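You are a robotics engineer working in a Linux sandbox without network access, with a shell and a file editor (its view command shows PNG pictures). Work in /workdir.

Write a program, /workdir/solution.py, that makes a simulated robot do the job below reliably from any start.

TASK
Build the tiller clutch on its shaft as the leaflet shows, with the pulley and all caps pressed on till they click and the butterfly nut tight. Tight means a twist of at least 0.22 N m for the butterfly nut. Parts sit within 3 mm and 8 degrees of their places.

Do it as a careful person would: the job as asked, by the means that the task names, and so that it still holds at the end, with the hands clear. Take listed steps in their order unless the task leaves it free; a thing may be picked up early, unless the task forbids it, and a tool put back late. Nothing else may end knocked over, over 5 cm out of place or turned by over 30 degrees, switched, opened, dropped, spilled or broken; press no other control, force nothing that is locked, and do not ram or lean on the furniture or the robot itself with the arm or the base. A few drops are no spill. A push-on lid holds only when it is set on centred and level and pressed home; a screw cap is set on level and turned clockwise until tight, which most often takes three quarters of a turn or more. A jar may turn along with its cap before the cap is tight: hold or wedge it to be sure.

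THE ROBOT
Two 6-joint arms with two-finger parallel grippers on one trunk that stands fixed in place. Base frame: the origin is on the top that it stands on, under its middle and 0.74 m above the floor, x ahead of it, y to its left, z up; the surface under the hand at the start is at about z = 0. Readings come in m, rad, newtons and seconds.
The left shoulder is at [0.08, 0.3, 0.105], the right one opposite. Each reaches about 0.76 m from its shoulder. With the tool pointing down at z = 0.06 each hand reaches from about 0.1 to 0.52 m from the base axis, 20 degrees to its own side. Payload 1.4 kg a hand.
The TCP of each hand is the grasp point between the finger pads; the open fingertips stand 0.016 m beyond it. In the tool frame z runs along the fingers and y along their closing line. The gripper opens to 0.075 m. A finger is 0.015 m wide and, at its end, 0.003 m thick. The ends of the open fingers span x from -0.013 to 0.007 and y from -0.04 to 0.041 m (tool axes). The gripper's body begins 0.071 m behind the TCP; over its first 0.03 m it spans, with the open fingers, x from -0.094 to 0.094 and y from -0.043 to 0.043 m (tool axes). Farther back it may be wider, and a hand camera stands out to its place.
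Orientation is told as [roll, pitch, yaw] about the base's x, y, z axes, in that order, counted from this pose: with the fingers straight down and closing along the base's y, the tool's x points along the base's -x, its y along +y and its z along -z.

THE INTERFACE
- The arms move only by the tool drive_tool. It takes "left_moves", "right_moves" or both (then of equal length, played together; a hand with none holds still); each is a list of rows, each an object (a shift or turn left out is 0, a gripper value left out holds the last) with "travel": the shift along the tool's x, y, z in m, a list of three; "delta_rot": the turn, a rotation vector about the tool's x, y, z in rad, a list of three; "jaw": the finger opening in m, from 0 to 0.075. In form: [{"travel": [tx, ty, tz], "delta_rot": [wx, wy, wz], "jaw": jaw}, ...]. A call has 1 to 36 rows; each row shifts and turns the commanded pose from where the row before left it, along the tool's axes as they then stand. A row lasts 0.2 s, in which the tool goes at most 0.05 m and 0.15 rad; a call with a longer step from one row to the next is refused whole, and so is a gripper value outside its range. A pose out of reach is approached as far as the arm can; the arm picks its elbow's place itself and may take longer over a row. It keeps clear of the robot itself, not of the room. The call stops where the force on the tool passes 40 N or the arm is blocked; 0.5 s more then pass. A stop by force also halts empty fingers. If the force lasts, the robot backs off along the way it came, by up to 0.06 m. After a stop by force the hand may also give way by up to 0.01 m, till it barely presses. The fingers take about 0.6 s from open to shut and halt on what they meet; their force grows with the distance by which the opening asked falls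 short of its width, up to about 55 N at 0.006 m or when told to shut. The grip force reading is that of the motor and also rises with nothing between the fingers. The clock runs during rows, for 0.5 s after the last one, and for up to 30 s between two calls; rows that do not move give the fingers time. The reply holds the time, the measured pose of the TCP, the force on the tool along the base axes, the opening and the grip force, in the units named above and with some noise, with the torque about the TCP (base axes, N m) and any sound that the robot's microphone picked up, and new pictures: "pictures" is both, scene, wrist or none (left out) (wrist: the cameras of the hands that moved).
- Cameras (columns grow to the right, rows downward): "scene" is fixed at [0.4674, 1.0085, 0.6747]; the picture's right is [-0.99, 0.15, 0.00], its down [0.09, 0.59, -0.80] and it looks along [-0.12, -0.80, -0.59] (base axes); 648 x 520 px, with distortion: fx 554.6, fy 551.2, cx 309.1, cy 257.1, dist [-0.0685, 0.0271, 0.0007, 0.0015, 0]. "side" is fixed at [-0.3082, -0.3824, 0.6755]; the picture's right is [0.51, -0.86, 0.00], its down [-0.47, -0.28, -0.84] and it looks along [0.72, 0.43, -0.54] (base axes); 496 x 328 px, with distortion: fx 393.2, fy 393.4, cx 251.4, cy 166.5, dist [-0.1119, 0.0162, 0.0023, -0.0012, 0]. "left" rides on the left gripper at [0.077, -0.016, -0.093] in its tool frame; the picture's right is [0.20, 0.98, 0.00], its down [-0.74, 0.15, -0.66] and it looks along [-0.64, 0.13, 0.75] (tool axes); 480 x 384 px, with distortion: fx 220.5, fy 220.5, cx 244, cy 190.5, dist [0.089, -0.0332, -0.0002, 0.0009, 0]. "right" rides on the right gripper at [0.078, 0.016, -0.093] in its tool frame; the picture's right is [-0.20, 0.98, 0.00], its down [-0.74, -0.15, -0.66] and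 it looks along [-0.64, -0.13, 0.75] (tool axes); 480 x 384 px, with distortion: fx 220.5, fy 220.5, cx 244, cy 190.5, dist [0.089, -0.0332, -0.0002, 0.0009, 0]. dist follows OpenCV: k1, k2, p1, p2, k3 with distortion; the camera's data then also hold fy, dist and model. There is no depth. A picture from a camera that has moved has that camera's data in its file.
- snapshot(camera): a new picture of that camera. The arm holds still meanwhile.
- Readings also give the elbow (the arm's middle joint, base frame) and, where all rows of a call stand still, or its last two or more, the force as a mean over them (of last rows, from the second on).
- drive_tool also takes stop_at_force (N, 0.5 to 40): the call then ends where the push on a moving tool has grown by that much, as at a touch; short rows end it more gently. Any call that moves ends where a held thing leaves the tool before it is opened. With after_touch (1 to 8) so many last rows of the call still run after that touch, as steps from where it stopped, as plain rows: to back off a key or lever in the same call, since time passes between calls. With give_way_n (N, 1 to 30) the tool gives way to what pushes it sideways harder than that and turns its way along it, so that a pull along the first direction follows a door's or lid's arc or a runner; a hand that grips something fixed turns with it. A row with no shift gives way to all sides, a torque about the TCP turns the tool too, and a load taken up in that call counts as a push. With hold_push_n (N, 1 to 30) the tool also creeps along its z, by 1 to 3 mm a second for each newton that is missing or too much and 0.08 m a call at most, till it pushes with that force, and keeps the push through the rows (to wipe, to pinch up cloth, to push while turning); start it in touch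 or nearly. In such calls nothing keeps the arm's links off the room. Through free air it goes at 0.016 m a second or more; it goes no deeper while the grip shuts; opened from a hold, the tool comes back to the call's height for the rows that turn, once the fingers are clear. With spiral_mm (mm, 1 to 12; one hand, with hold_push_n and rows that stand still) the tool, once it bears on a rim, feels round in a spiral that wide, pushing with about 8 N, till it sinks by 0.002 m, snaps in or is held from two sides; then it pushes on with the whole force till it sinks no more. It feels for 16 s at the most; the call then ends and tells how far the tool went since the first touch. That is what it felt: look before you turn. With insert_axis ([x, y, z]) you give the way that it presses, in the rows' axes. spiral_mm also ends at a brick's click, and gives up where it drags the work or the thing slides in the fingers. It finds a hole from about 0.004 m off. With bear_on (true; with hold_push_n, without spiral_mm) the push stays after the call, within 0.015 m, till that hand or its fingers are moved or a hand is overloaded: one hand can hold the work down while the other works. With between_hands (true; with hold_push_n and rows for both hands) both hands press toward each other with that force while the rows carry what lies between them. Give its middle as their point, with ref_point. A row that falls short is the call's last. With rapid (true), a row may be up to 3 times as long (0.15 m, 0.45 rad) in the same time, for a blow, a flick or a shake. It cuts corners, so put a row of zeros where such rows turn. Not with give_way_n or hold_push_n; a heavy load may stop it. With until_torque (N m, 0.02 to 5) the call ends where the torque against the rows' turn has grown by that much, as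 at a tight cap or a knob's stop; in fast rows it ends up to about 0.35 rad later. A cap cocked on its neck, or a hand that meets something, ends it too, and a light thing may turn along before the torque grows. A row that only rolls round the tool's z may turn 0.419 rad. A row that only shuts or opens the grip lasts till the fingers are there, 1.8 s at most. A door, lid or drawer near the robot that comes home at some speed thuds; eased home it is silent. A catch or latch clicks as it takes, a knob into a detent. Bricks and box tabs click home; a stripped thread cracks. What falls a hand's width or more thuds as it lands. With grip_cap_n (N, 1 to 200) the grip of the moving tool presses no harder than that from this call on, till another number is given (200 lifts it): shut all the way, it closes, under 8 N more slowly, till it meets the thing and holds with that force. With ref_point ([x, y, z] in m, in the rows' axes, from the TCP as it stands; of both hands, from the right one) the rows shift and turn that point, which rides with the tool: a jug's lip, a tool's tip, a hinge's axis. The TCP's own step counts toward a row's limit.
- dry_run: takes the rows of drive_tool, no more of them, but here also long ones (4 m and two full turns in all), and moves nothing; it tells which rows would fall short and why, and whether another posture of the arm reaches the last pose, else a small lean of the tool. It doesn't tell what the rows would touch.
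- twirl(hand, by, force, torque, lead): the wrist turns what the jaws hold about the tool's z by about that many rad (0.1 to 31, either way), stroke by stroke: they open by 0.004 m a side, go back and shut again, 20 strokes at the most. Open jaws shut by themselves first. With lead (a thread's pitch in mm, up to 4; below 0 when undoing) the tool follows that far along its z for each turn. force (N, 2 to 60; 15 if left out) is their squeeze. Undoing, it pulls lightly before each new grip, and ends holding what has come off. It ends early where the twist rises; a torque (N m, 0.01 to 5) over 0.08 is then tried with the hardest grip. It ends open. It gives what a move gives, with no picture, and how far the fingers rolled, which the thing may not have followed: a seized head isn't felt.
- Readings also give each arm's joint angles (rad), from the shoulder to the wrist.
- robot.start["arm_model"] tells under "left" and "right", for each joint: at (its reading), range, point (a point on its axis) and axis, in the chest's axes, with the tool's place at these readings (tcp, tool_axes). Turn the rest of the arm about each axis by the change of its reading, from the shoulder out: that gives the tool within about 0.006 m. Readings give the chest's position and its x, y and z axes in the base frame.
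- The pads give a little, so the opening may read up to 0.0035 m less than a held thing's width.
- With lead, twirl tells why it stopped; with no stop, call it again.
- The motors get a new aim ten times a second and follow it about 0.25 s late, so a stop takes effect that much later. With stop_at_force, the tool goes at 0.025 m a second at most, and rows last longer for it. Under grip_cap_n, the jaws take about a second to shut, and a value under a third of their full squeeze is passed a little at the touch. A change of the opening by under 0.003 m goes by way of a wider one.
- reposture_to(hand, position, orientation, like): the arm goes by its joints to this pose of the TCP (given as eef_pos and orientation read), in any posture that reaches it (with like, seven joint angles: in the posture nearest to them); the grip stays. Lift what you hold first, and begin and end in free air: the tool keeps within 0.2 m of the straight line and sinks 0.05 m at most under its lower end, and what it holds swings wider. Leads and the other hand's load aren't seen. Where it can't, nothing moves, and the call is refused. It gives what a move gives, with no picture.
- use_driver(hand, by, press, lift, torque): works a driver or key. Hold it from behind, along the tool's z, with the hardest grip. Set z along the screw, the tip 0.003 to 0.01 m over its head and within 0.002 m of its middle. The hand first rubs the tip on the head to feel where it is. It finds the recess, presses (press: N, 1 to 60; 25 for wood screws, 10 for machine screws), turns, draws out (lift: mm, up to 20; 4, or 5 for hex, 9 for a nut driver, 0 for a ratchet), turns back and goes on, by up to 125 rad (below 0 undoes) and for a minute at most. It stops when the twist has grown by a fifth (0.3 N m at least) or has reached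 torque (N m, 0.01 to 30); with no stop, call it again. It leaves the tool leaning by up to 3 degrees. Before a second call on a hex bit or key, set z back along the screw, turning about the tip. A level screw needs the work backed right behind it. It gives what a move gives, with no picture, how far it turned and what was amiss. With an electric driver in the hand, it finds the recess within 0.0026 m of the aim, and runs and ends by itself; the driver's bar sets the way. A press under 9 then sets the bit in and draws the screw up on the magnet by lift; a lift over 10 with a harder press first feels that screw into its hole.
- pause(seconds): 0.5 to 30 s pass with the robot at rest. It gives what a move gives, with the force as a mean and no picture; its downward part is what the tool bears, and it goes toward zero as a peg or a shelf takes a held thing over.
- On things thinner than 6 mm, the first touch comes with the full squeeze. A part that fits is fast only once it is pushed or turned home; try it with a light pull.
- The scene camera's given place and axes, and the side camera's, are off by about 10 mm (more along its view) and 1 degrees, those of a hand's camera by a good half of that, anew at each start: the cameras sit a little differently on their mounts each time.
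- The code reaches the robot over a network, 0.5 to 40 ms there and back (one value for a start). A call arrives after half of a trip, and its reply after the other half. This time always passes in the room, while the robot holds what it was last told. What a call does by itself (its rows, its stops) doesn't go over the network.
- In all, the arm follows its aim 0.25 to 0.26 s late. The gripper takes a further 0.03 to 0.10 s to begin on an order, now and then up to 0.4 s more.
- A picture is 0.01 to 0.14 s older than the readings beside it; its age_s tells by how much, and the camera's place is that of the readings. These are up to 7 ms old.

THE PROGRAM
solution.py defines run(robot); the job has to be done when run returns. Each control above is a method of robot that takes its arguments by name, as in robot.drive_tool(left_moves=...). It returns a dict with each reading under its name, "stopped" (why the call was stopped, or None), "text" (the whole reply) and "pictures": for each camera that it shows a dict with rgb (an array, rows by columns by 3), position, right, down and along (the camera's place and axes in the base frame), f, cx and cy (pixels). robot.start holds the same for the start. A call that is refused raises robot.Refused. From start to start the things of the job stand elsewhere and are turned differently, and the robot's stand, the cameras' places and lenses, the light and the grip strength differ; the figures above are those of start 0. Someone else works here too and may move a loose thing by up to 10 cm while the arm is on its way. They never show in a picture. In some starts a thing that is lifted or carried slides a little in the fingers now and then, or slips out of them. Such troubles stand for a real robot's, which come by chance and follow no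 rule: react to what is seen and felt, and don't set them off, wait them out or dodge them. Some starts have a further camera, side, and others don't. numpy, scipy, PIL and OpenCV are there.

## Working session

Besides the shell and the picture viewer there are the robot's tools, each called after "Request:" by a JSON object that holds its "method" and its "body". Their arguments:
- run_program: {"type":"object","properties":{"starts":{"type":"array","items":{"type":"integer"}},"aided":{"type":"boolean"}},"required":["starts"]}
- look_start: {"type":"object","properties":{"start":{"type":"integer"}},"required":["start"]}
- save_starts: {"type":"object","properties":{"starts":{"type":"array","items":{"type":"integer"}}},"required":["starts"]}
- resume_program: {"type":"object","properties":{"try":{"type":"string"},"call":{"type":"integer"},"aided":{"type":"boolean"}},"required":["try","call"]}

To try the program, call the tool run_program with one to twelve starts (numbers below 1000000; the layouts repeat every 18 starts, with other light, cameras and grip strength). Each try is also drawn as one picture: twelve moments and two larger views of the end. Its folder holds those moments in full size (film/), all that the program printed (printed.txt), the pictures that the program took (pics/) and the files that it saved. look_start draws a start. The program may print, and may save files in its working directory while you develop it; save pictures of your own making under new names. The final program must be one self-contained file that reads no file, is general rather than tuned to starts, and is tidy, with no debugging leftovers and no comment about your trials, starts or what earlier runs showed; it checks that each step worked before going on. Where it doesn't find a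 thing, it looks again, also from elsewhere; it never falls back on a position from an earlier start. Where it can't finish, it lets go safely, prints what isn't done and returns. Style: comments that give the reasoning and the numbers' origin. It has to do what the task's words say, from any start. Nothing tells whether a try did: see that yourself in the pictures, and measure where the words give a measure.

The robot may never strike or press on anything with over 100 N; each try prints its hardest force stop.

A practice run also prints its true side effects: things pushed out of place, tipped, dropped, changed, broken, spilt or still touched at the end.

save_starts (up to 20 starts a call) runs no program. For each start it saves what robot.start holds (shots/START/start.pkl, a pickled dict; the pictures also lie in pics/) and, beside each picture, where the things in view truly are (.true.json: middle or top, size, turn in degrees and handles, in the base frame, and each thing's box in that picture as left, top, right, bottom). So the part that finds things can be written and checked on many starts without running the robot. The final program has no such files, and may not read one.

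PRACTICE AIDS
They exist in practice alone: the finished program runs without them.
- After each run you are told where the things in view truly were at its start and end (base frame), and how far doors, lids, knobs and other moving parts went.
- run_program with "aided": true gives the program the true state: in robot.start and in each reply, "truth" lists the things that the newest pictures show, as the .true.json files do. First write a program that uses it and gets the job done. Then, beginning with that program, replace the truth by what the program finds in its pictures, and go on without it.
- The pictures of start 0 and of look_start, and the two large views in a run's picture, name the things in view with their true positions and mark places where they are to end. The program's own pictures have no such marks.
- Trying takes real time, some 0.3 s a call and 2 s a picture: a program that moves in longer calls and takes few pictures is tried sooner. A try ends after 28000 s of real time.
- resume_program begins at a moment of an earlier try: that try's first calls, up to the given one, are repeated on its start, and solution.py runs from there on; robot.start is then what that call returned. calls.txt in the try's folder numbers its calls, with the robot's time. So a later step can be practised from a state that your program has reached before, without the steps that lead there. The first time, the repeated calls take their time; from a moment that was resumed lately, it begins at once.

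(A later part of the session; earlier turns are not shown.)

Request:
{"method": "run_program", "body": {"starts": [72,73,75,76,80,82,83,85,86,87,88,89], "aided": true}}

```text
start 72: the program ran to its end; ended at 876 s after 468 calls; force stops 0; side effects: none; picture: runs/042_start72/film.png
truly, at the start (base frame, m): clutch shoe middle [0.228, 0.119, 0.007], turned 10.0 degrees; clutch shoe middle [0.301, 0.343, 0.007], turned 174.0 degrees; clutch shoe middle [0.548, 0.53, 0.007], turned 116.0 degrees; thrust washer middle [0.64, 0.325, 0.023], turned -156.0 degrees; bearing sleeve middle [0.486, 0.332, 0.014], turned -54.0 degrees; clutch drum middle [0.288, 0.031, 0.025], turned 44.0 degrees; top washer middle [0.589, 0.302, 0.023], turned -156.0 degrees; pin cap middle [0.476, 0.106, 0.005], turned -154.0 degrees; pin cap middle [0.397, -0.01, 0.005], turned 56.0 degrees; pin cap middle [0.516, 0.22, 0.005], turned 112.0 degrees; belt pulley middle [0.359, -0.108, 0.009], turned -26.0 degrees; butterfly nut middle [0.261, 0.202, 0.011], turned -66.0 degrees; thread cap middle [0.17, -0.077, 0.007], turned 132.0 degrees; washer peg board middle [0.614, 0.313, 0.014], turned -156.0 degrees; clutch leaflet middle [0.667, 0.038, 0.133], turned -125.0 degrees
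truly, at the end (base frame, m): clutch shoe middle [0.411, 0.196, 0.052], turned 50.0 degrees; clutch shoe middle [0.363, 0.178, 0.052], turned 170.0 degrees; clutch shoe middle [0.403, 0.145, 0.052], turned -70.0 degrees; thrust washer middle [0.393, 0.173, 0.067], turned 150.0 degrees; clutch drum middle [0.392, 0.173, 0.071], turned 66.0 degrees; top washer middle [0.393, 0.173, 0.098], turned 175.0 degrees; pin cap middle [0.424, 0.182, 0.063], turned -137.0 degrees; pin cap middle [0.384, 0.141, 0.063], turned 10.0 degrees; belt pulley middle [0.392, 0.173, 0.081], turned 6.0 degrees; butterfly nut middle [0.392, 0.173, 0.11], turned -122.0 degrees; thread cap middle [0.392, 0.173, 0.122], turned -110.0 degrees
21 the right arm finds no clear way
21 the right arm finds no clear way
21 the right arm finds no clear way
21 the right arm finds no clear way
96 Trying again, as the fingers didn't get the shoe.
235 Trying again, as the bearing sleeve is no longer there.
DONE clicks 5

start 73: the program ran to its end; ended at 874 s after 457 calls; force stops 0; side effects: none; picture: runs/042_start73/film.png
truly, at the start (base frame, m): clutch shoe middle [0.375, 0.142, 0.007], turned -49.0 degrees; clutch shoe middle [0.138, -0.01, 0.007], turned 151.0 degrees; clutch shoe middle [0.089, -0.118, 0.007], turned 13.0 degrees; thrust washer middle [0.147, 0.075, 0.023], turned 0.0 degrees; bearing sleeve middle [0.742, 0.019, 0.014], turned 156.0 degrees; clutch drum middle [0.572, -0.158, 0.025], turned 153.0 degrees; top washer middle [0.203, 0.076, 0.023], turned 0.0 degrees; pin cap middle [0.521, 0.125, 0.005], turned -118.0 degrees; pin cap middle [0.079, 0.1, 0.005], turned -161.0 degrees; pin cap middle [0.226, 0.02, 0.005], turned -106.0 degrees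; belt pulley middle [0.455, -0.099, 0.009], turned 109.0 degrees; butterfly nut middle [0.333, -0.113, 0.011], turned -77.0 degrees; thread cap middle [0.635, 0.156, 0.007], turned 98.0 degrees; clutch leaflet middle [0.386, 0.33, 0.133], turned -5.0 degrees; washer peg board middle [0.175, 0.076, 0.014], turned 0.0 degrees
truly, at the end (base frame, m): clutch shoe middle [0.417, -0.018, 0.052], turned -55.0 degrees; clutch shoe middle [0.412, 0.032, 0.052], turned 64.0 degrees; clutch shoe middle [0.37, 0.002, 0.052], turned -175.0 degrees; thrust washer middle [0.4, 0.005, 0.067], turned -54.0 degrees; bearing sleeve middle [0.4, 0.005, 0.083], turned -174.0 degrees; clutch drum middle [0.4, 0.005, 0.071], turned 171.0 degrees; top washer middle [0.4, 0.005, 0.098], turned -2.0 degrees; pin cap middle [0.429, 0.022, 0.063], turned 130.0 degrees; pin cap middle [0.371, 0.022, 0.063], turned -66.0 degrees; belt pulley middle [0.4, 0.005, 0.081], turned 58.0 degrees; butterfly nut middle [0.4, 0.005, 0.11], turned -141.0 degrees; thread cap middle [0.4, 0.005, 0.122], turned 129.0 degrees; clutch leaflet middle [0.386, 0.33, 0.133], turned -5.0 degrees; washer peg board middle [0.175, 0.076, 0.014], turned 0.0 degrees
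237 Trying again, as the bearing sleeve lies differently than it seemed.
DONE clicks 5

start 75: the program ran to its end; ended at 846 s after 440 calls; force stops 0; side effects: none; picture: runs/042_start75/film.png
truly, at the start (base frame, m): clutch shoe middle [0.101, -0.014, 0.007], turned -163.0 degrees; clutch shoe middle [0.405, 0.096, 0.007], turned -41.0 degrees; clutch shoe middle [0.517, -0.245, 0.007], turned 20.0 degrees; thrust washer middle [0.463, 0.01, 0.023], turned -87.0 degrees; bearing sleeve middle [0.167, -0.031, 0.014], turned -104.0 degrees; clutch drum middle [0.325, -0.364, 0.025], turned 142.0 degrees; top washer middle [0.466, -0.046, 0.023], turned -87.0 degrees; pin cap middle [0.209, 0.03, 0.005], turned -73.0 degrees; pin cap middle [0.442, -0.112, 0.005], turned 177.0 degrees; pin cap middle [0.343, -0.037, 0.005], turned 31.0 degrees; belt pulley middle [0.337, -0.59, 0.009], turned 49.0 degrees; butterfly nut middle [0.169, -0.354, 0.011], turned 168.0 degrees; thread cap middle [0.302, -0.483, 0.007], turned 125.0 degrees; washer peg board middle [0.464, -0.018, 0.014], turned -87.0 degrees; clutch leaflet middle [0.676, -0.132, 0.133], turned -88.0 degrees
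truly, at the end (base frame, m): clutch shoe middle [0.352, -0.17, 0.052], turned 95.0 degrees; clutch shoe middle [0.331, -0.217, 0.052], turned -145.0 degrees; clutch shoe middle [0.382, -0.212, 0.052], turned -25.0 degrees; thrust washer middle [0.355, -0.2, 0.067], turned -64.0 degrees; bearing sleeve middle [0.355, -0.2, 0.083], turned -145.0 degrees; clutch drum middle [0.354, -0.2, 0.071], turned 158.0 degrees; top washer middle [0.355, -0.2, 0.098], turned -97.0 degrees; pin cap middle [0.371, -0.229, 0.063], turned -29.0 degrees; belt pulley middle [0.354, -0.2, 0.081], turned 112.0 degrees; butterfly nut middle [0.355, -0.2, 0.11], turned 7.0 degrees; thread cap middle [0.355, -0.2, 0.122], turned 177.0 degrees
DONE clicks 5

start 76: the program ran to its end; ended at 224 s after 109 calls; force stops 0; side effects: none; picture: runs/042_start76/film.png
truly, at the start (base frame, m): clutch shoe middle [0.284, 0.216, 0.007], turned 61.0 degrees; clutch shoe middle [0.144, 0.291, 0.007], turned 177.0 degrees; clutch shoe middle [0.341, 0.36, 0.007], turned 178.0 degrees; thrust washer middle [0.399, 0.248, 0.023], turned -94.0 degrees; bearing sleeve middle [0.223, 0.157, 0.014], turned -23.0 degrees; clutch drum middle [0.327, -0.175, 0.025], turned -142.0 degrees; top washer middle [0.395, 0.193, 0.023], turned -94.0 degrees; pin cap middle [0.385, 0.353, 0.005], turned 172.0 degrees; pin cap middle [0.468, 0.221, 0.005], turned -34.0 degrees; pin cap middle [0.381, -0.058, 0.005], turned -39.0 degrees; belt pulley middle [0.389, -0.35, 0.009], turned -102.0 degrees; butterfly nut middle [0.188, -0.102, 0.011], turned -80.0 degrees; thread cap middle [0.216, -0.324, 0.007], turned -164.0 degrees; washer peg board middle [0.397, 0.22, 0.014],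 turned -94.0 degrees; clutch leaflet middle [0.609, 0.08, 0.133], turned -92.0 degrees
truly, at the end (base frame, m): clutch shoe middle [0.332, 0.038, 0.052], turned -25.0 degrees; clutch shoe middle [0.144, 0.291, 0.007], turned 177.0 degrees; clutch shoe middle [0.302, 0.08, 0.052], turned 95.0 degrees; thrust washer middle [0.399, 0.248, 0.023], turned -94.0 degrees; bearing sleeve middle [0.223, 0.157, 0.014], turned -23.0 degrees; clutch drum middle [0.327, -0.175, 0.025], turned -142.0 degrees; top washer middle [0.395, 0.193, 0.023], turned -94.0 degrees; pin cap middle [0.385, 0.353, 0.005], turned 172.0 degrees; pin cap middle [0.468, 0.221, 0.005], turned -34.0 degrees; pin cap middle [0.381, -0.058, 0.005], turned -39.0 degrees; belt pulley middle [0.389, -0.35, 0.009], turned -102.0 degrees; butterfly nut middle [0.188, -0.102, 0.011], turned -80.0 degrees; washer peg board middle [0.397, 0.22, 0.014], turned -94.0 degrees
108 Trying again, as the shoe needs another grip than it seemed.
109 GAVE UP the shoe lies where no hand gets at it

start 80: the program ran to its end; ended at 1146 s after 616 calls; force stops 0; side effects: none; picture: runs/042_start80/film.png
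truly, at the start (base frame, m): clutch shoe middle [0.14, 0.036, 0.007], turned -129.0 degrees; clutch shoe middle [0.33, -0.022, 0.007], turned 41.0 degrees; clutch shoe middle [0.194, -0.179, 0.007], turned -154.0 degrees; thrust washer middle [0.261, 0.138, 0.023], turned -19.0 degrees; bearing sleeve middle [0.413, 0.199, 0.014], turned -31.0 degrees; clutch drum middle [0.664, 0.156, 0.025], turned 144.0 degrees; top washer middle [0.314, 0.12, 0.023], turned -19.0 degrees; pin cap middle [0.5, -0.124, 0.005], turned 72.0 degrees; pin cap middle [0.394, -0.007, 0.005], turned -170.0 degrees; pin cap middle [0.394, 0.116, 0.005], turned -34.0 degrees; belt pulley middle [0.695, 0.03, 0.009], turned -119.0 degrees; butterfly nut middle [0.538, 0.174, 0.011], turned 93.0 degrees; thread cap middle [0.465, -0.097, 0.007], turned -79.0 degrees; clutch leaflet middle [0.473, 0.358, 0.133], turned -2.0 degrees; washer peg board middle [0.288, 0.129, 0.014], turned -19.0 degrees
truly, at the end (base frame, m): clutch shoe middle [0.517, 0.031, 0.052], turned -54.0 degrees; clutch shoe middle [0.47, 0.052, 0.052], turned -175.0 degrees; clutch shoe middle [0.512, 0.082, 0.052], turned 65.0 degrees; thrust washer middle [0.5, 0.055, 0.067], turned -8.0 degrees; bearing sleeve middle [0.5, 0.055, 0.083], turned -44.0 degrees; clutch drum middle [0.5, 0.055, 0.071], turned 143.0 degrees; top washer middle [0.5, 0.054, 0.098], turned 149.0 degrees; belt pulley middle [0.5, 0.055, 0.081], turned -140.0 degrees; butterfly nut middle [0.5, 0.055, 0.11], turned -100.0 degrees; thread cap middle [0.5, 0.055, 0.122], turned -107.0 degrees; clutch leaflet middle [0.473, 0.358, 0.133], turned -2.0 degrees; washer peg board middle [0.287, 0.129, 0.014], turned -19.0 degrees
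250 Trying again, as the left arm didn't get through (it fell short).
398 Trying again, as the top washer doesn't go on.
DONE clicks 5

start 82: the program ran to its end; ended at 959 s after 538 calls; force stops 0; side effects: none; picture: runs/042_start82/film.png
truly, at the start (base frame, m): clutch shoe middle [0.225, 0.02, 0.007], turned -59.0 degrees; clutch shoe middle [0.545, 0.079, 0.007], turned 150.0 degrees; clutch shoe middle [0.475, -0.134, 0.007], turned 13.0 degrees; thrust washer middle [0.448, 0.007, 0.023], turned -93.0 degrees; bearing sleeve middle [0.164, -0.256, 0.014], turned 19.0 degrees; clutch drum middle [0.338, -0.374, 0.025], turned 65.0 degrees; top washer middle [0.445, -0.049, 0.023], turned -93.0 degrees; pin cap middle [0.353, -0.089, 0.005], turned -59.0 degrees; pin cap middle [0.535, -0.155, 0.005], turned 80.0 degrees; pin cap middle [0.502, -0.042, 0.005], turned -17.0 degrees; belt pulley middle [0.19, -0.414, 0.009], turned 74.0 degrees; butterfly nut middle [0.492, -0.307, 0.011], turned 156.0 degrees; thread cap middle [0.289, -0.599, 0.007], turned -83.0 degrees; clutch leaflet middle [0.668, -0.197, 0.133], turned -92.0 degrees; washer peg board middle [0.446, -0.021, 0.014], turned -93.0 degrees
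truly, at the end (base frame, m): clutch shoe middle [0.331, -0.217, 0.052], turned -145.0 degrees; clutch shoe middle [0.352, -0.171, 0.052], turned 95.0 degrees; clutch shoe middle [0.382, -0.212, 0.052], turned -24.0 degrees; thrust washer middle [0.355, -0.2, 0.067], turned -71.0 degrees; bearing sleeve middle [0.355, -0.2, 0.083], turned 163.0 degrees; clutch drum middle [0.355, -0.2, 0.071], turned 86.0 degrees; top washer middle [0.355, -0.199, 0.098], turned -76.0 degrees; pin cap middle [0.371, -0.229, 0.063], turned -22.0 degrees; pin cap middle [0.322, -0.2, 0.063], turned -17.0 degrees; belt pulley middle [0.355, -0.2, 0.081], turned 170.0 degrees; butterfly nut middle [0.355, -0.2, 0.11], turned 119.0 degrees
283 Trying again, as the bearing sleeve doesn't go on.
DONE clicks 5

start 83: the program ran to its end; ended at 7 s after 1 calls; force stops 0; side effects: none; picture: runs/042_start83/film.png
truly, at the start (base frame, m): clutch shoe middle [0.196, 0.214, 0.007], turned -21.0 degrees; clutch shoe middle [0.432, 0.045, 0.007], turned 177.0 degrees; clutch shoe middle [0.232, 0.436, 0.007], turned -96.0 degrees; thrust washer middle [0.398, 0.227, 0.023], turned -104.0 degrees; bearing sleeve middle [0.422, -0.181, 0.014], turned 136.0 degrees; clutch drum middle [0.309, -0.168, 0.025], turned -88.0 degrees; top washer middle [0.385, 0.173, 0.023], turned -104.0 degrees; pin cap middle [0.251, 0.325, 0.005], turned 177.0 degrees; pin cap middle [0.332, 0.314, 0.005], turned 143.0 degrees; pin cap middle [0.181, 0.136, 0.005], turned 150.0 degrees; belt pulley middle [0.424, -0.274, 0.009], turned -19.0 degrees; butterfly nut middle [0.211, -0.202, 0.011], turned 60.0 degrees; thread cap middle [0.219, -0.065, 0.007], turned 87.0 degrees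; washer peg board middle [0.391, 0.2, 0.014], turned -104.0 degrees; clutch leaflet middle [0.594, 0.173, 0.133], turned -94.0 degrees
truly, at the end (base frame, m): clutch shoe middle [0.196, 0.214, 0.007], turned -21.0 degrees; clutch shoe middle [0.432, 0.045, 0.007], turned 177.0 degrees; clutch shoe middle [0.232, 0.436, 0.007], turned -96.0 degrees; thrust washer middle [0.398, 0.227, 0.023], turned -104.0 degrees; bearing sleeve middle [0.422, -0.181, 0.014], turned 136.0 degrees; clutch drum middle [0.309, -0.168, 0.025], turned -88.0 degrees; top washer middle [0.385, 0.173, 0.023], turned -104.0 degrees; pin cap middle [0.251, 0.325, 0.005], turned 177.0 degrees; pin cap middle [0.332, 0.314, 0.005], turned 143.0 degrees; pin cap middle [0.181, 0.136, 0.005], turned 150.0 degrees; belt pulley middle [0.424, -0.274, 0.009], turned -19.0 degrees; butterfly nut middle [0.211, -0.202, 0.011], turned 60.0 degrees; thread cap middle [0.219, -0.065, 0.007], turned 87.0 degrees; washer peg board middle [0.391, 0.2, 0.014], turned -104.0 degrees; clutch leaflet middle [0.594, 0.173, 0.133], turned -94.0 degrees
1 GAVE UP the right arm finds no clear way

start 85: the program ran to its end; ended at 886 s after 479 calls; force stops 0; side effects: none; picture: runs/042_start85/film.png
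truly, at the start (base frame, m): clutch shoe middle [0.21, 0.163, 0.007], turned 176.0 degrees; clutch shoe middle [0.26, 0.31, 0.007], turned -154.0 degrees; clutch shoe middle [0.255, 0.509, 0.007], turned -75.0 degrees; thrust washer middle [0.466, 0.291, 0.023], turned -64.0 degrees; bearing sleeve middle [0.552, -0.075, 0.014], turned 18.0 degrees; clutch drum middle [0.148, 0.047, 0.025], turned 122.0 degrees; top washer middle [0.49, 0.241, 0.023], turned -64.0 degrees; pin cap middle [0.549, 0.461, 0.005], turned 150.0 degrees; pin cap middle [0.439, 0.044, 0.005], turned 47.0 degrees; pin cap middle [0.372, 0.552, 0.005], turned 108.0 degrees; belt pulley middle [0.293, -0.013, 0.009], turned 66.0 degrees; butterfly nut middle [0.478, 0.094, 0.011], turned 99.0 degrees; thread cap middle [0.294, -0.151, 0.007], turned -9.0 degrees
truly, at the end (base frame, m): clutch shoe middle [0.352, 0.23, 0.052], turned 94.0 degrees; clutch shoe middle [0.381, 0.188, 0.052], turned -25.0 degrees; clutch shoe middle [0.331, 0.183, 0.052], turned -145.0 degrees; thrust washer middle [0.355, 0.2, 0.067], turned -58.0 degrees; bearing sleeve middle [0.355, 0.2, 0.083], turned 30.0 degrees; clutch drum middle [0.355, 0.2, 0.071], turned 171.0 degrees; top washer middle [0.355, 0.199, 0.098], turned -41.0 degrees; pin cap middle [0.322, 0.2, 0.063], turned 130.0 degrees; pin cap middle [0.372, 0.171, 0.063], turned 39.0 degrees; belt pulley middle [0.355, 0.2, 0.081], turned 99.0 degrees; butterfly nut middle [0.355, 0.2, 0.11], turned 42.0 degrees; thread cap middle [0.355, 0.2, 0.122], turned 70.0 degrees; washer peg board middle [0.478, 0.266, 0.014], turned -64.0 degrees
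DONE clicks 5

start 86: the program ran to its end; ended at 418 s after 231 calls; force stops 0; side effects: none; picture: runs/042_start86/film.png
truly, at the start (base frame, m): clutch shoe middle [0.144, -0.162, 0.007], turned -103.0 degrees; clutch shoe middle [0.26, -0.089, 0.007], turned 140.0 degrees; clutch shoe middle [0.092, -0.058, 0.007], turned -59.0 degrees; thrust washer middle [0.327, 0.008, 0.023], turned -58.0 degrees; bearing sleeve middle [0.443, -0.512, 0.014], turned 131.0 degrees; clutch drum middle [0.508, -0.187, 0.025], turned -32.0 degrees; top washer middle [0.356, -0.04, 0.023], turned -58.0 degrees; pin cap middle [0.033, 0.06, 0.005], turned 126.0 degrees; belt pulley middle [0.241, -0.312, 0.009], turned -104.0 degrees; butterfly nut middle [0.539, -0.377, 0.011], turned -129.0 degrees; thread cap middle [0.599, -0.391, 0.007], turned 48.0 degrees; washer peg board middle [0.342, -0.016, 0.014], turned -58.0 degrees; clutch leaflet middle [0.646, -0.047, 0.133], turned -44.0 degrees
truly, at the end (base frame, m): clutch shoe middle [0.334, -0.19, 0.052], turned 140.0 degrees; clutch shoe middle [0.385, -0.198, 0.052], turned 21.0 degrees; clutch shoe middle [0.352, -0.238, 0.052], turned -99.0 degrees; thrust washer middle [0.327, 0.008, 0.023], turned -58.0 degrees; bearing sleeve middle [0.443, -0.512, 0.014], turned 131.0 degrees; clutch drum middle [0.58, -0.199, 0.025], turned -31.0 degrees; top washer middle [0.356, -0.04, 0.023], turned -58.0 degrees; pin cap middle [0.033, 0.06, 0.005], turned 126.0 degrees; pin cap middle [0.334, -0.232, 0.063], turned -124.0 degrees; pin cap middle [0.389, -0.217, 0.063], turned -84.0 degrees; belt pulley middle [0.241, -0.312, 0.009], turned -104.0 degrees; butterfly nut middle [0.539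, -0.377, 0.011], turned -129.0 degrees; thread cap middle [0.599, -0.391, 0.007], turned 48.0 degrees; washer peg board middle [0.342, -0.016, 0.014], turned -58.0 degrees
186 Trying again, as the pin cap doesn't show where it was.
214 Trying again, as the pin cap needs another grip than it seemed.
219 Trying again, as the pin cap doesn't show where it was.
231 GAVE UP the pin cap lies where no hand gets at it

start 87: the program ran to its end; ended at 317 s after 177 calls; force stops 0; side effects: clutch keeper is still touched; picture: runs/042_start87/film.png
truly, at the start (base frame, m): clutch shoe middle [0.377, -0.121, 0.007], turned 27.0 degrees; clutch shoe middle [0.217, -0.094, 0.007], turned -74.0 degrees; clutch shoe middle [0.221, 0.025, 0.007], turned -114.0 degrees; thrust washer middle [0.292, 0.144, 0.023], turned 4.0 degrees; bearing sleeve middle [0.291, 0.05, 0.014], turned -96.0 degrees; clutch drum middle [0.613, 0.109, 0.025], turned -36.0 degrees; top washer middle [0.348, 0.148, 0.023], turned 4.0 degrees; pin cap middle [0.442, 0.122, 0.005], turned -109.0 degrees; pin cap middle [0.133, -0.027, 0.005], turned 155.0 degrees; pin cap middle [0.512, 0.162, 0.005], turned -69.0 degrees; belt pulley middle [0.697, -0.191, 0.009], turned 75.0 degrees; butterfly nut middle [0.451, -0.16, 0.011], turned 4.0 degrees; thread cap middle [0.78, -0.044, 0.007], turned -103.0 degrees; washer peg board middle [0.32, 0.146, 0.014], turned 4.0 degrees; clutch leaflet middle [0.544, 0.318, 0.133], turned 1.0 degrees
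truly, at the end (base frame, m): clutch shoe middle [0.462, 0.032, 0.052], turned 65.0 degrees; clutch shoe middle [0.467, -0.019, 0.052], turned -56.0 degrees; clutch shoe middle [0.42, 0.002, 0.052], turned -175.0 degrees; thrust washer middle [0.292, 0.144, 0.023], turned 4.0 degrees; bearing sleeve middle [0.291, 0.05, 0.014], turned -96.0 degrees; clutch drum middle [0.613, 0.109, 0.025], turned -36.0 degrees; top washer middle [0.348, 0.148, 0.023], turned 4.0 degrees; pin cap middle [0.45, -0.028, 0.063], turned -169.0 degrees; pin cap middle [0.421, 0.022, 0.063], turned -165.0 degrees; belt pulley middle [0.697, -0.191, 0.009], turned 75.0 degrees; butterfly nut middle [0.451, -0.16, 0.011], turned 4.0 degrees; thread cap middle [0.78, -0.044, 0.007], turned -103.0 degrees; washer peg board middle [0.32, 0.146, 0.014], turned 4.0 degrees; clutch leaflet middle [0.544, 0.318, 0.133], turned 1.0 degrees
177      ~~~~~~~~~^^^^^^^^^^^^^^
  File "/workdir/dev/prog.py", line 594, in scan
    change = sample(soft, at + blur * normal) - sample(soft, at - blur * normal)
             ~~~~~~^^^^^^^^^^^^^^^^^^^^^^^^^^
  File "/workdir/dev/prog.py", line 529, in sample
    return cv2.remap(image, pixels[..., 0], pixels[..., 1], method, borderMode=cv2.BORDER_REPLICATE)
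           ~~~~~~~~~^^^^^^^^^^^^^^^^^^^^^^^^^^^^^^^^^^^^^^^^^^^^^^^^^^^^^^^^^^^^^^^^^^^^^^^^^^^^^^^^
cv2.error: OpenCV(4.12.0) /io/opencv/modules/imgproc/src/imgwarp.cpp:1703: error: (-215:Assertion failed) !_map1.empty() in function 'remap'

start 88: the program ran to its end; ended at 0 s after 0 calls; force stops 0; side effects: none; picture: runs/042_start88/film.png
truly, at the start (base frame, m): clutch shoe middle [0.23, 0.133, 0.007], turned 92.0 degrees; clutch shoe middle [0.129, 0.145, 0.007], turned -39.0 degrees; clutch shoe middle [0.129, 0.026, 0.007], turned -97.0 degrees; thrust washer middle [0.275, 0.002, 0.023], turned -47.0 degrees; bearing sleeve middle [0.41, -0.047, 0.014], turned 39.0 degrees; clutch drum middle [0.62, -0.389, 0.025], turned -59.0 degrees; top washer middle [0.313, -0.039, 0.023], turned -47.0 degrees; pin cap middle [0.385, 0.089, 0.005], turned 50.0 degrees; belt pulley middle [0.555, -0.134, 0.009], turned -179.0 degrees; butterfly nut middle [0.532, -0.324, 0.011], turned -16.0 degrees; thread cap middle [0.455, -0.281, 0.007], turned -130.0 degrees; washer peg board middle [0.294, -0.018, 0.014], turned -47.0 degrees; clutch leaflet middle [0.571, 0.094, 0.133], turned -43.0 degrees
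truly, at the end (base frame, m): clutch shoe middle [0.23, 0.133, 0.007], turned 92.0 degrees; clutch shoe middle [0.129, 0.145, 0.007], turned -39.0 degrees; clutch shoe middle [0.129, 0.026, 0.007], turned -97.0 degrees; thrust washer middle [0.275, 0.002, 0.023], turned -47.0 degrees; bearing sleeve middle [0.41, -0.047, 0.014], turned 39.0 degrees; clutch drum middle [0.62, -0.389, 0.025], turned -59.0 degrees; top washer middle [0.313, -0.039, 0.023], turned -47.0 degrees; pin cap middle [0.385, 0.089, 0.005], turned 50.0 degrees; belt pulley middle [0.555, -0.134, 0.009], turned -179.0 degrees; butterfly nut middle [0.532, -0.324, 0.011], turned -16.0 degrees; thread cap middle [0.455, -0.281, 0.007], turned -130.0 degrees; washer peg board middle [0.294, -0.018, 0.014], turned -47.0 degrees; clutch leaflet middle [0.571, 0.094, 0.133], turned -43.0 degrees
0 GAVE UP the left arm finds no clear way

start 89: the program ran to its end; ended at 858 s after 462 calls; force stops 0; side effects: none; picture: runs/042_start89/film.png
truly, at the start (base frame, m): clutch shoe middle [0.436, 0.183, 0.007], turned 2.0 degrees; clutch shoe middle [0.455, -0.056, 0.007], turned 90.0 degrees; clutch shoe middle [0.408, -0.143, 0.007], turned -149.0 degrees; thrust washer middle [0.252, 0.147, 0.023], turned 36.0 degrees; bearing sleeve middle [0.238, 0.026, 0.014], turned 91.0 degrees; clutch drum middle [0.539, 0.111, 0.025], turned 25.0 degrees; top washer middle [0.298, 0.181, 0.023], turned 36.0 degrees; pin cap middle [0.175, -0.014, 0.005], turned -52.0 degrees; pin cap middle [0.17, 0.296, 0.005], turned 83.0 degrees; pin cap middle [0.206, -0.174, 0.005], turned 132.0 degrees; belt pulley middle [0.679, 0.112, 0.009], turned 79.0 degrees; butterfly nut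 middle [0.582, -0.127, 0.011], turned 168.0 degrees; thread cap middle [0.645, -0.147, 0.007], turned 162.0 degrees; clutch leaflet middle [0.423, 0.368, 0.133], turned 0.0 degrees; washer peg board middle [0.275, 0.164, 0.014], turned 36.0 degrees
truly, at the end (base frame, m): clutch shoe middle [0.418, 0.031, 0.052], turned -55.0 degrees; clutch shoe middle [0.412, 0.082, 0.052], turned 65.0 degrees; clutch shoe middle [0.371, 0.052, 0.052], turned -176.0 degrees; thrust washer middle [0.4, 0.055, 0.067], turned -16.0 degrees; bearing sleeve middle [0.4, 0.055, 0.083], turned 100.0 degrees; clutch drum middle [0.4, 0.055, 0.071], turned 10.0 degrees; top washer middle [0.399, 0.055, 0.098], turned 2.0 degrees; pin cap middle [0.429, 0.072, 0.063], turned 13.0 degrees; pin cap middle [0.371, 0.071, 0.063], turned 172.0 degrees; belt pulley middle [0.4, 0.055, 0.081], turned 63.0 degrees; butterfly nut middle [0.4, 0.055, 0.11], turned 94.0 degrees; thread cap middle [0.4, 0.055, 0.122], turned -159.0 degrees; clutch leaflet middle [0.423, 0.368, 0.133], turned 0.0 degrees; washer peg board middle [0.275, 0.164, 0.014], turned 36.0 degrees
164 Trying again, as the pin cap has slid in the fingers.
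DONE clicks 5
```

```bash
cd /workdir && wc -l src/*.py && cat dev/build.py && cat dev/full.py && ls
```

```text
    11 src/00_head.py
     2 src/05_debug.py
   166 src/10_frames.py
    90 src/20_shapes.py
   119 src/25_parts.py
    88 src/27_kinds.py
    26 src/28_steps.py
   128 src/30_views.py
   307 src/40_arm.py
    80 src/50_finding.py
    83 src/55_spotting.py
   174 src/60_room.py
   248 src/70_bench.py
    84 src/80_planning.py
   220 src/85_handling.py
    69 src/86_far.py
    83 src/87_nut.py
    59 src/90_run.py
  2037 total
import glob,sys
def build(out='/workdir/dev/prog.py'):
    s='\n\n\n'.join(open(f).read().strip('\n') for f in sorted(glob.glob('/workdir/src/*.py')))+'\n'
    open(out,'w').write(s); return s
if __name__=='__main__': build(*sys.argv[1:])
from harness import *
NAMES={'shoe':'clutch shoe','drum':'clutch drum','pulley':'belt pulley'}
S=dict(rec=None,kind=None,b=None); IM=[]; NOTES=[]
def near_truth():
    b,rec=S['b'],S['rec']; a=S.get('arm'); T=[t for t in rec.log[-1].get('truth',[]) if t['name']==NAMES.get(S['kind'],S['kind'])]
    if not T or not a: return ''
    p=[x for x in b.arms if x.side==a][0].tool[:3,3]; t=min(T,key=lambda t:length(t['centre']-p)); return f"T{np.round(np.array(t['centre'])*1000).astype(int)} y{t['yaw']:.0f} t{t.get('tilt')}"
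def note(tag,*a):
    if tag=='plan': S['kind'],S['arm']=a[:2]
    if a and isinstance(a[0],View):
        v,sh,g,f=a; im=crop(v,[(sh,f.pose)],150,1.0 if tag=='base' else 1.7,text=f"{S['rec'].n} {tag} {f.score:.2f}"); IM.append(im); NOTES.append((S['rec'].n,tag,S['kind'],g,f.pose,f.score,im,v.pose,v.arm.tool,v.arm.side,np.packbits(v.clear)))
        a=(np.round(between(g,f.pose)*K6,1),round(f.score,2))
    print(' ' if tag!='plan' else '',S['rec'].n,tag,*a,near_truth() if tag not in('base','plan') else '',file=S['f'],flush=True)
def say(*a): print(S['rec'].n,'!',*a,file=S['f'],flush=True); (a[0]!='search' and a[0]!='leaflet') and print(S['rec'].n,*a)
prog.note=note; prog.print=say
def ck(b,name):
    n=S['rec'].n; pickle.dump(b,open(f'ck{n}.pkl','wb')); print('== ck',n,name,round(max(r.get('clock',0) for r in S['rec'].log[-3:])),file=S['f'],flush=True)
def job(b,upto=None):
    for step in STEPS:
        while sum(t.fitted and t.kind is step.kind for t in b.things)<len(step.seats): ck(b,step.kind.name); fit_part(b,step)
        if step.kind is NUT and not getattr(b,'tight',0): ck(b,'tighten'); S['kind']=NUT.name; S['arm']='left'; tighten(b,[t for t in b.things if t.fitted and t.kind is NUT][0],step); b.tight=1
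        if step.kind is upto: return
    ck(b,'done')
    for a in b.arms: b.park(a)
    print('DONE clicks',b.link.clicks)
def main(resume=None,body=job):
    def run(robot):
        rec=S['rec']=Rec(robot); S['f']=open('trace.txt','w'); NOTES.clear()
        try:
            if resume: b=S['b']=restore(rec,*resume)
            else:
                b=S['b']=Bench(rec); b.get_bearings(); ck(b,'bearings'); b.search({s.kind:len(s.seats) for s in STEPS},20)
            body(b)
        except Setback as e: say('GAVE UP',e)
        except Exception: say(traceback.format_exc()[-600:])
        pickle.dump(rec.log,open('log.pkl','wb')); pickle.dump(NOTES,open('notes.pkl','wb'))
    return run
dev
pics
runs
shots
solution.py
src
start0
view
```

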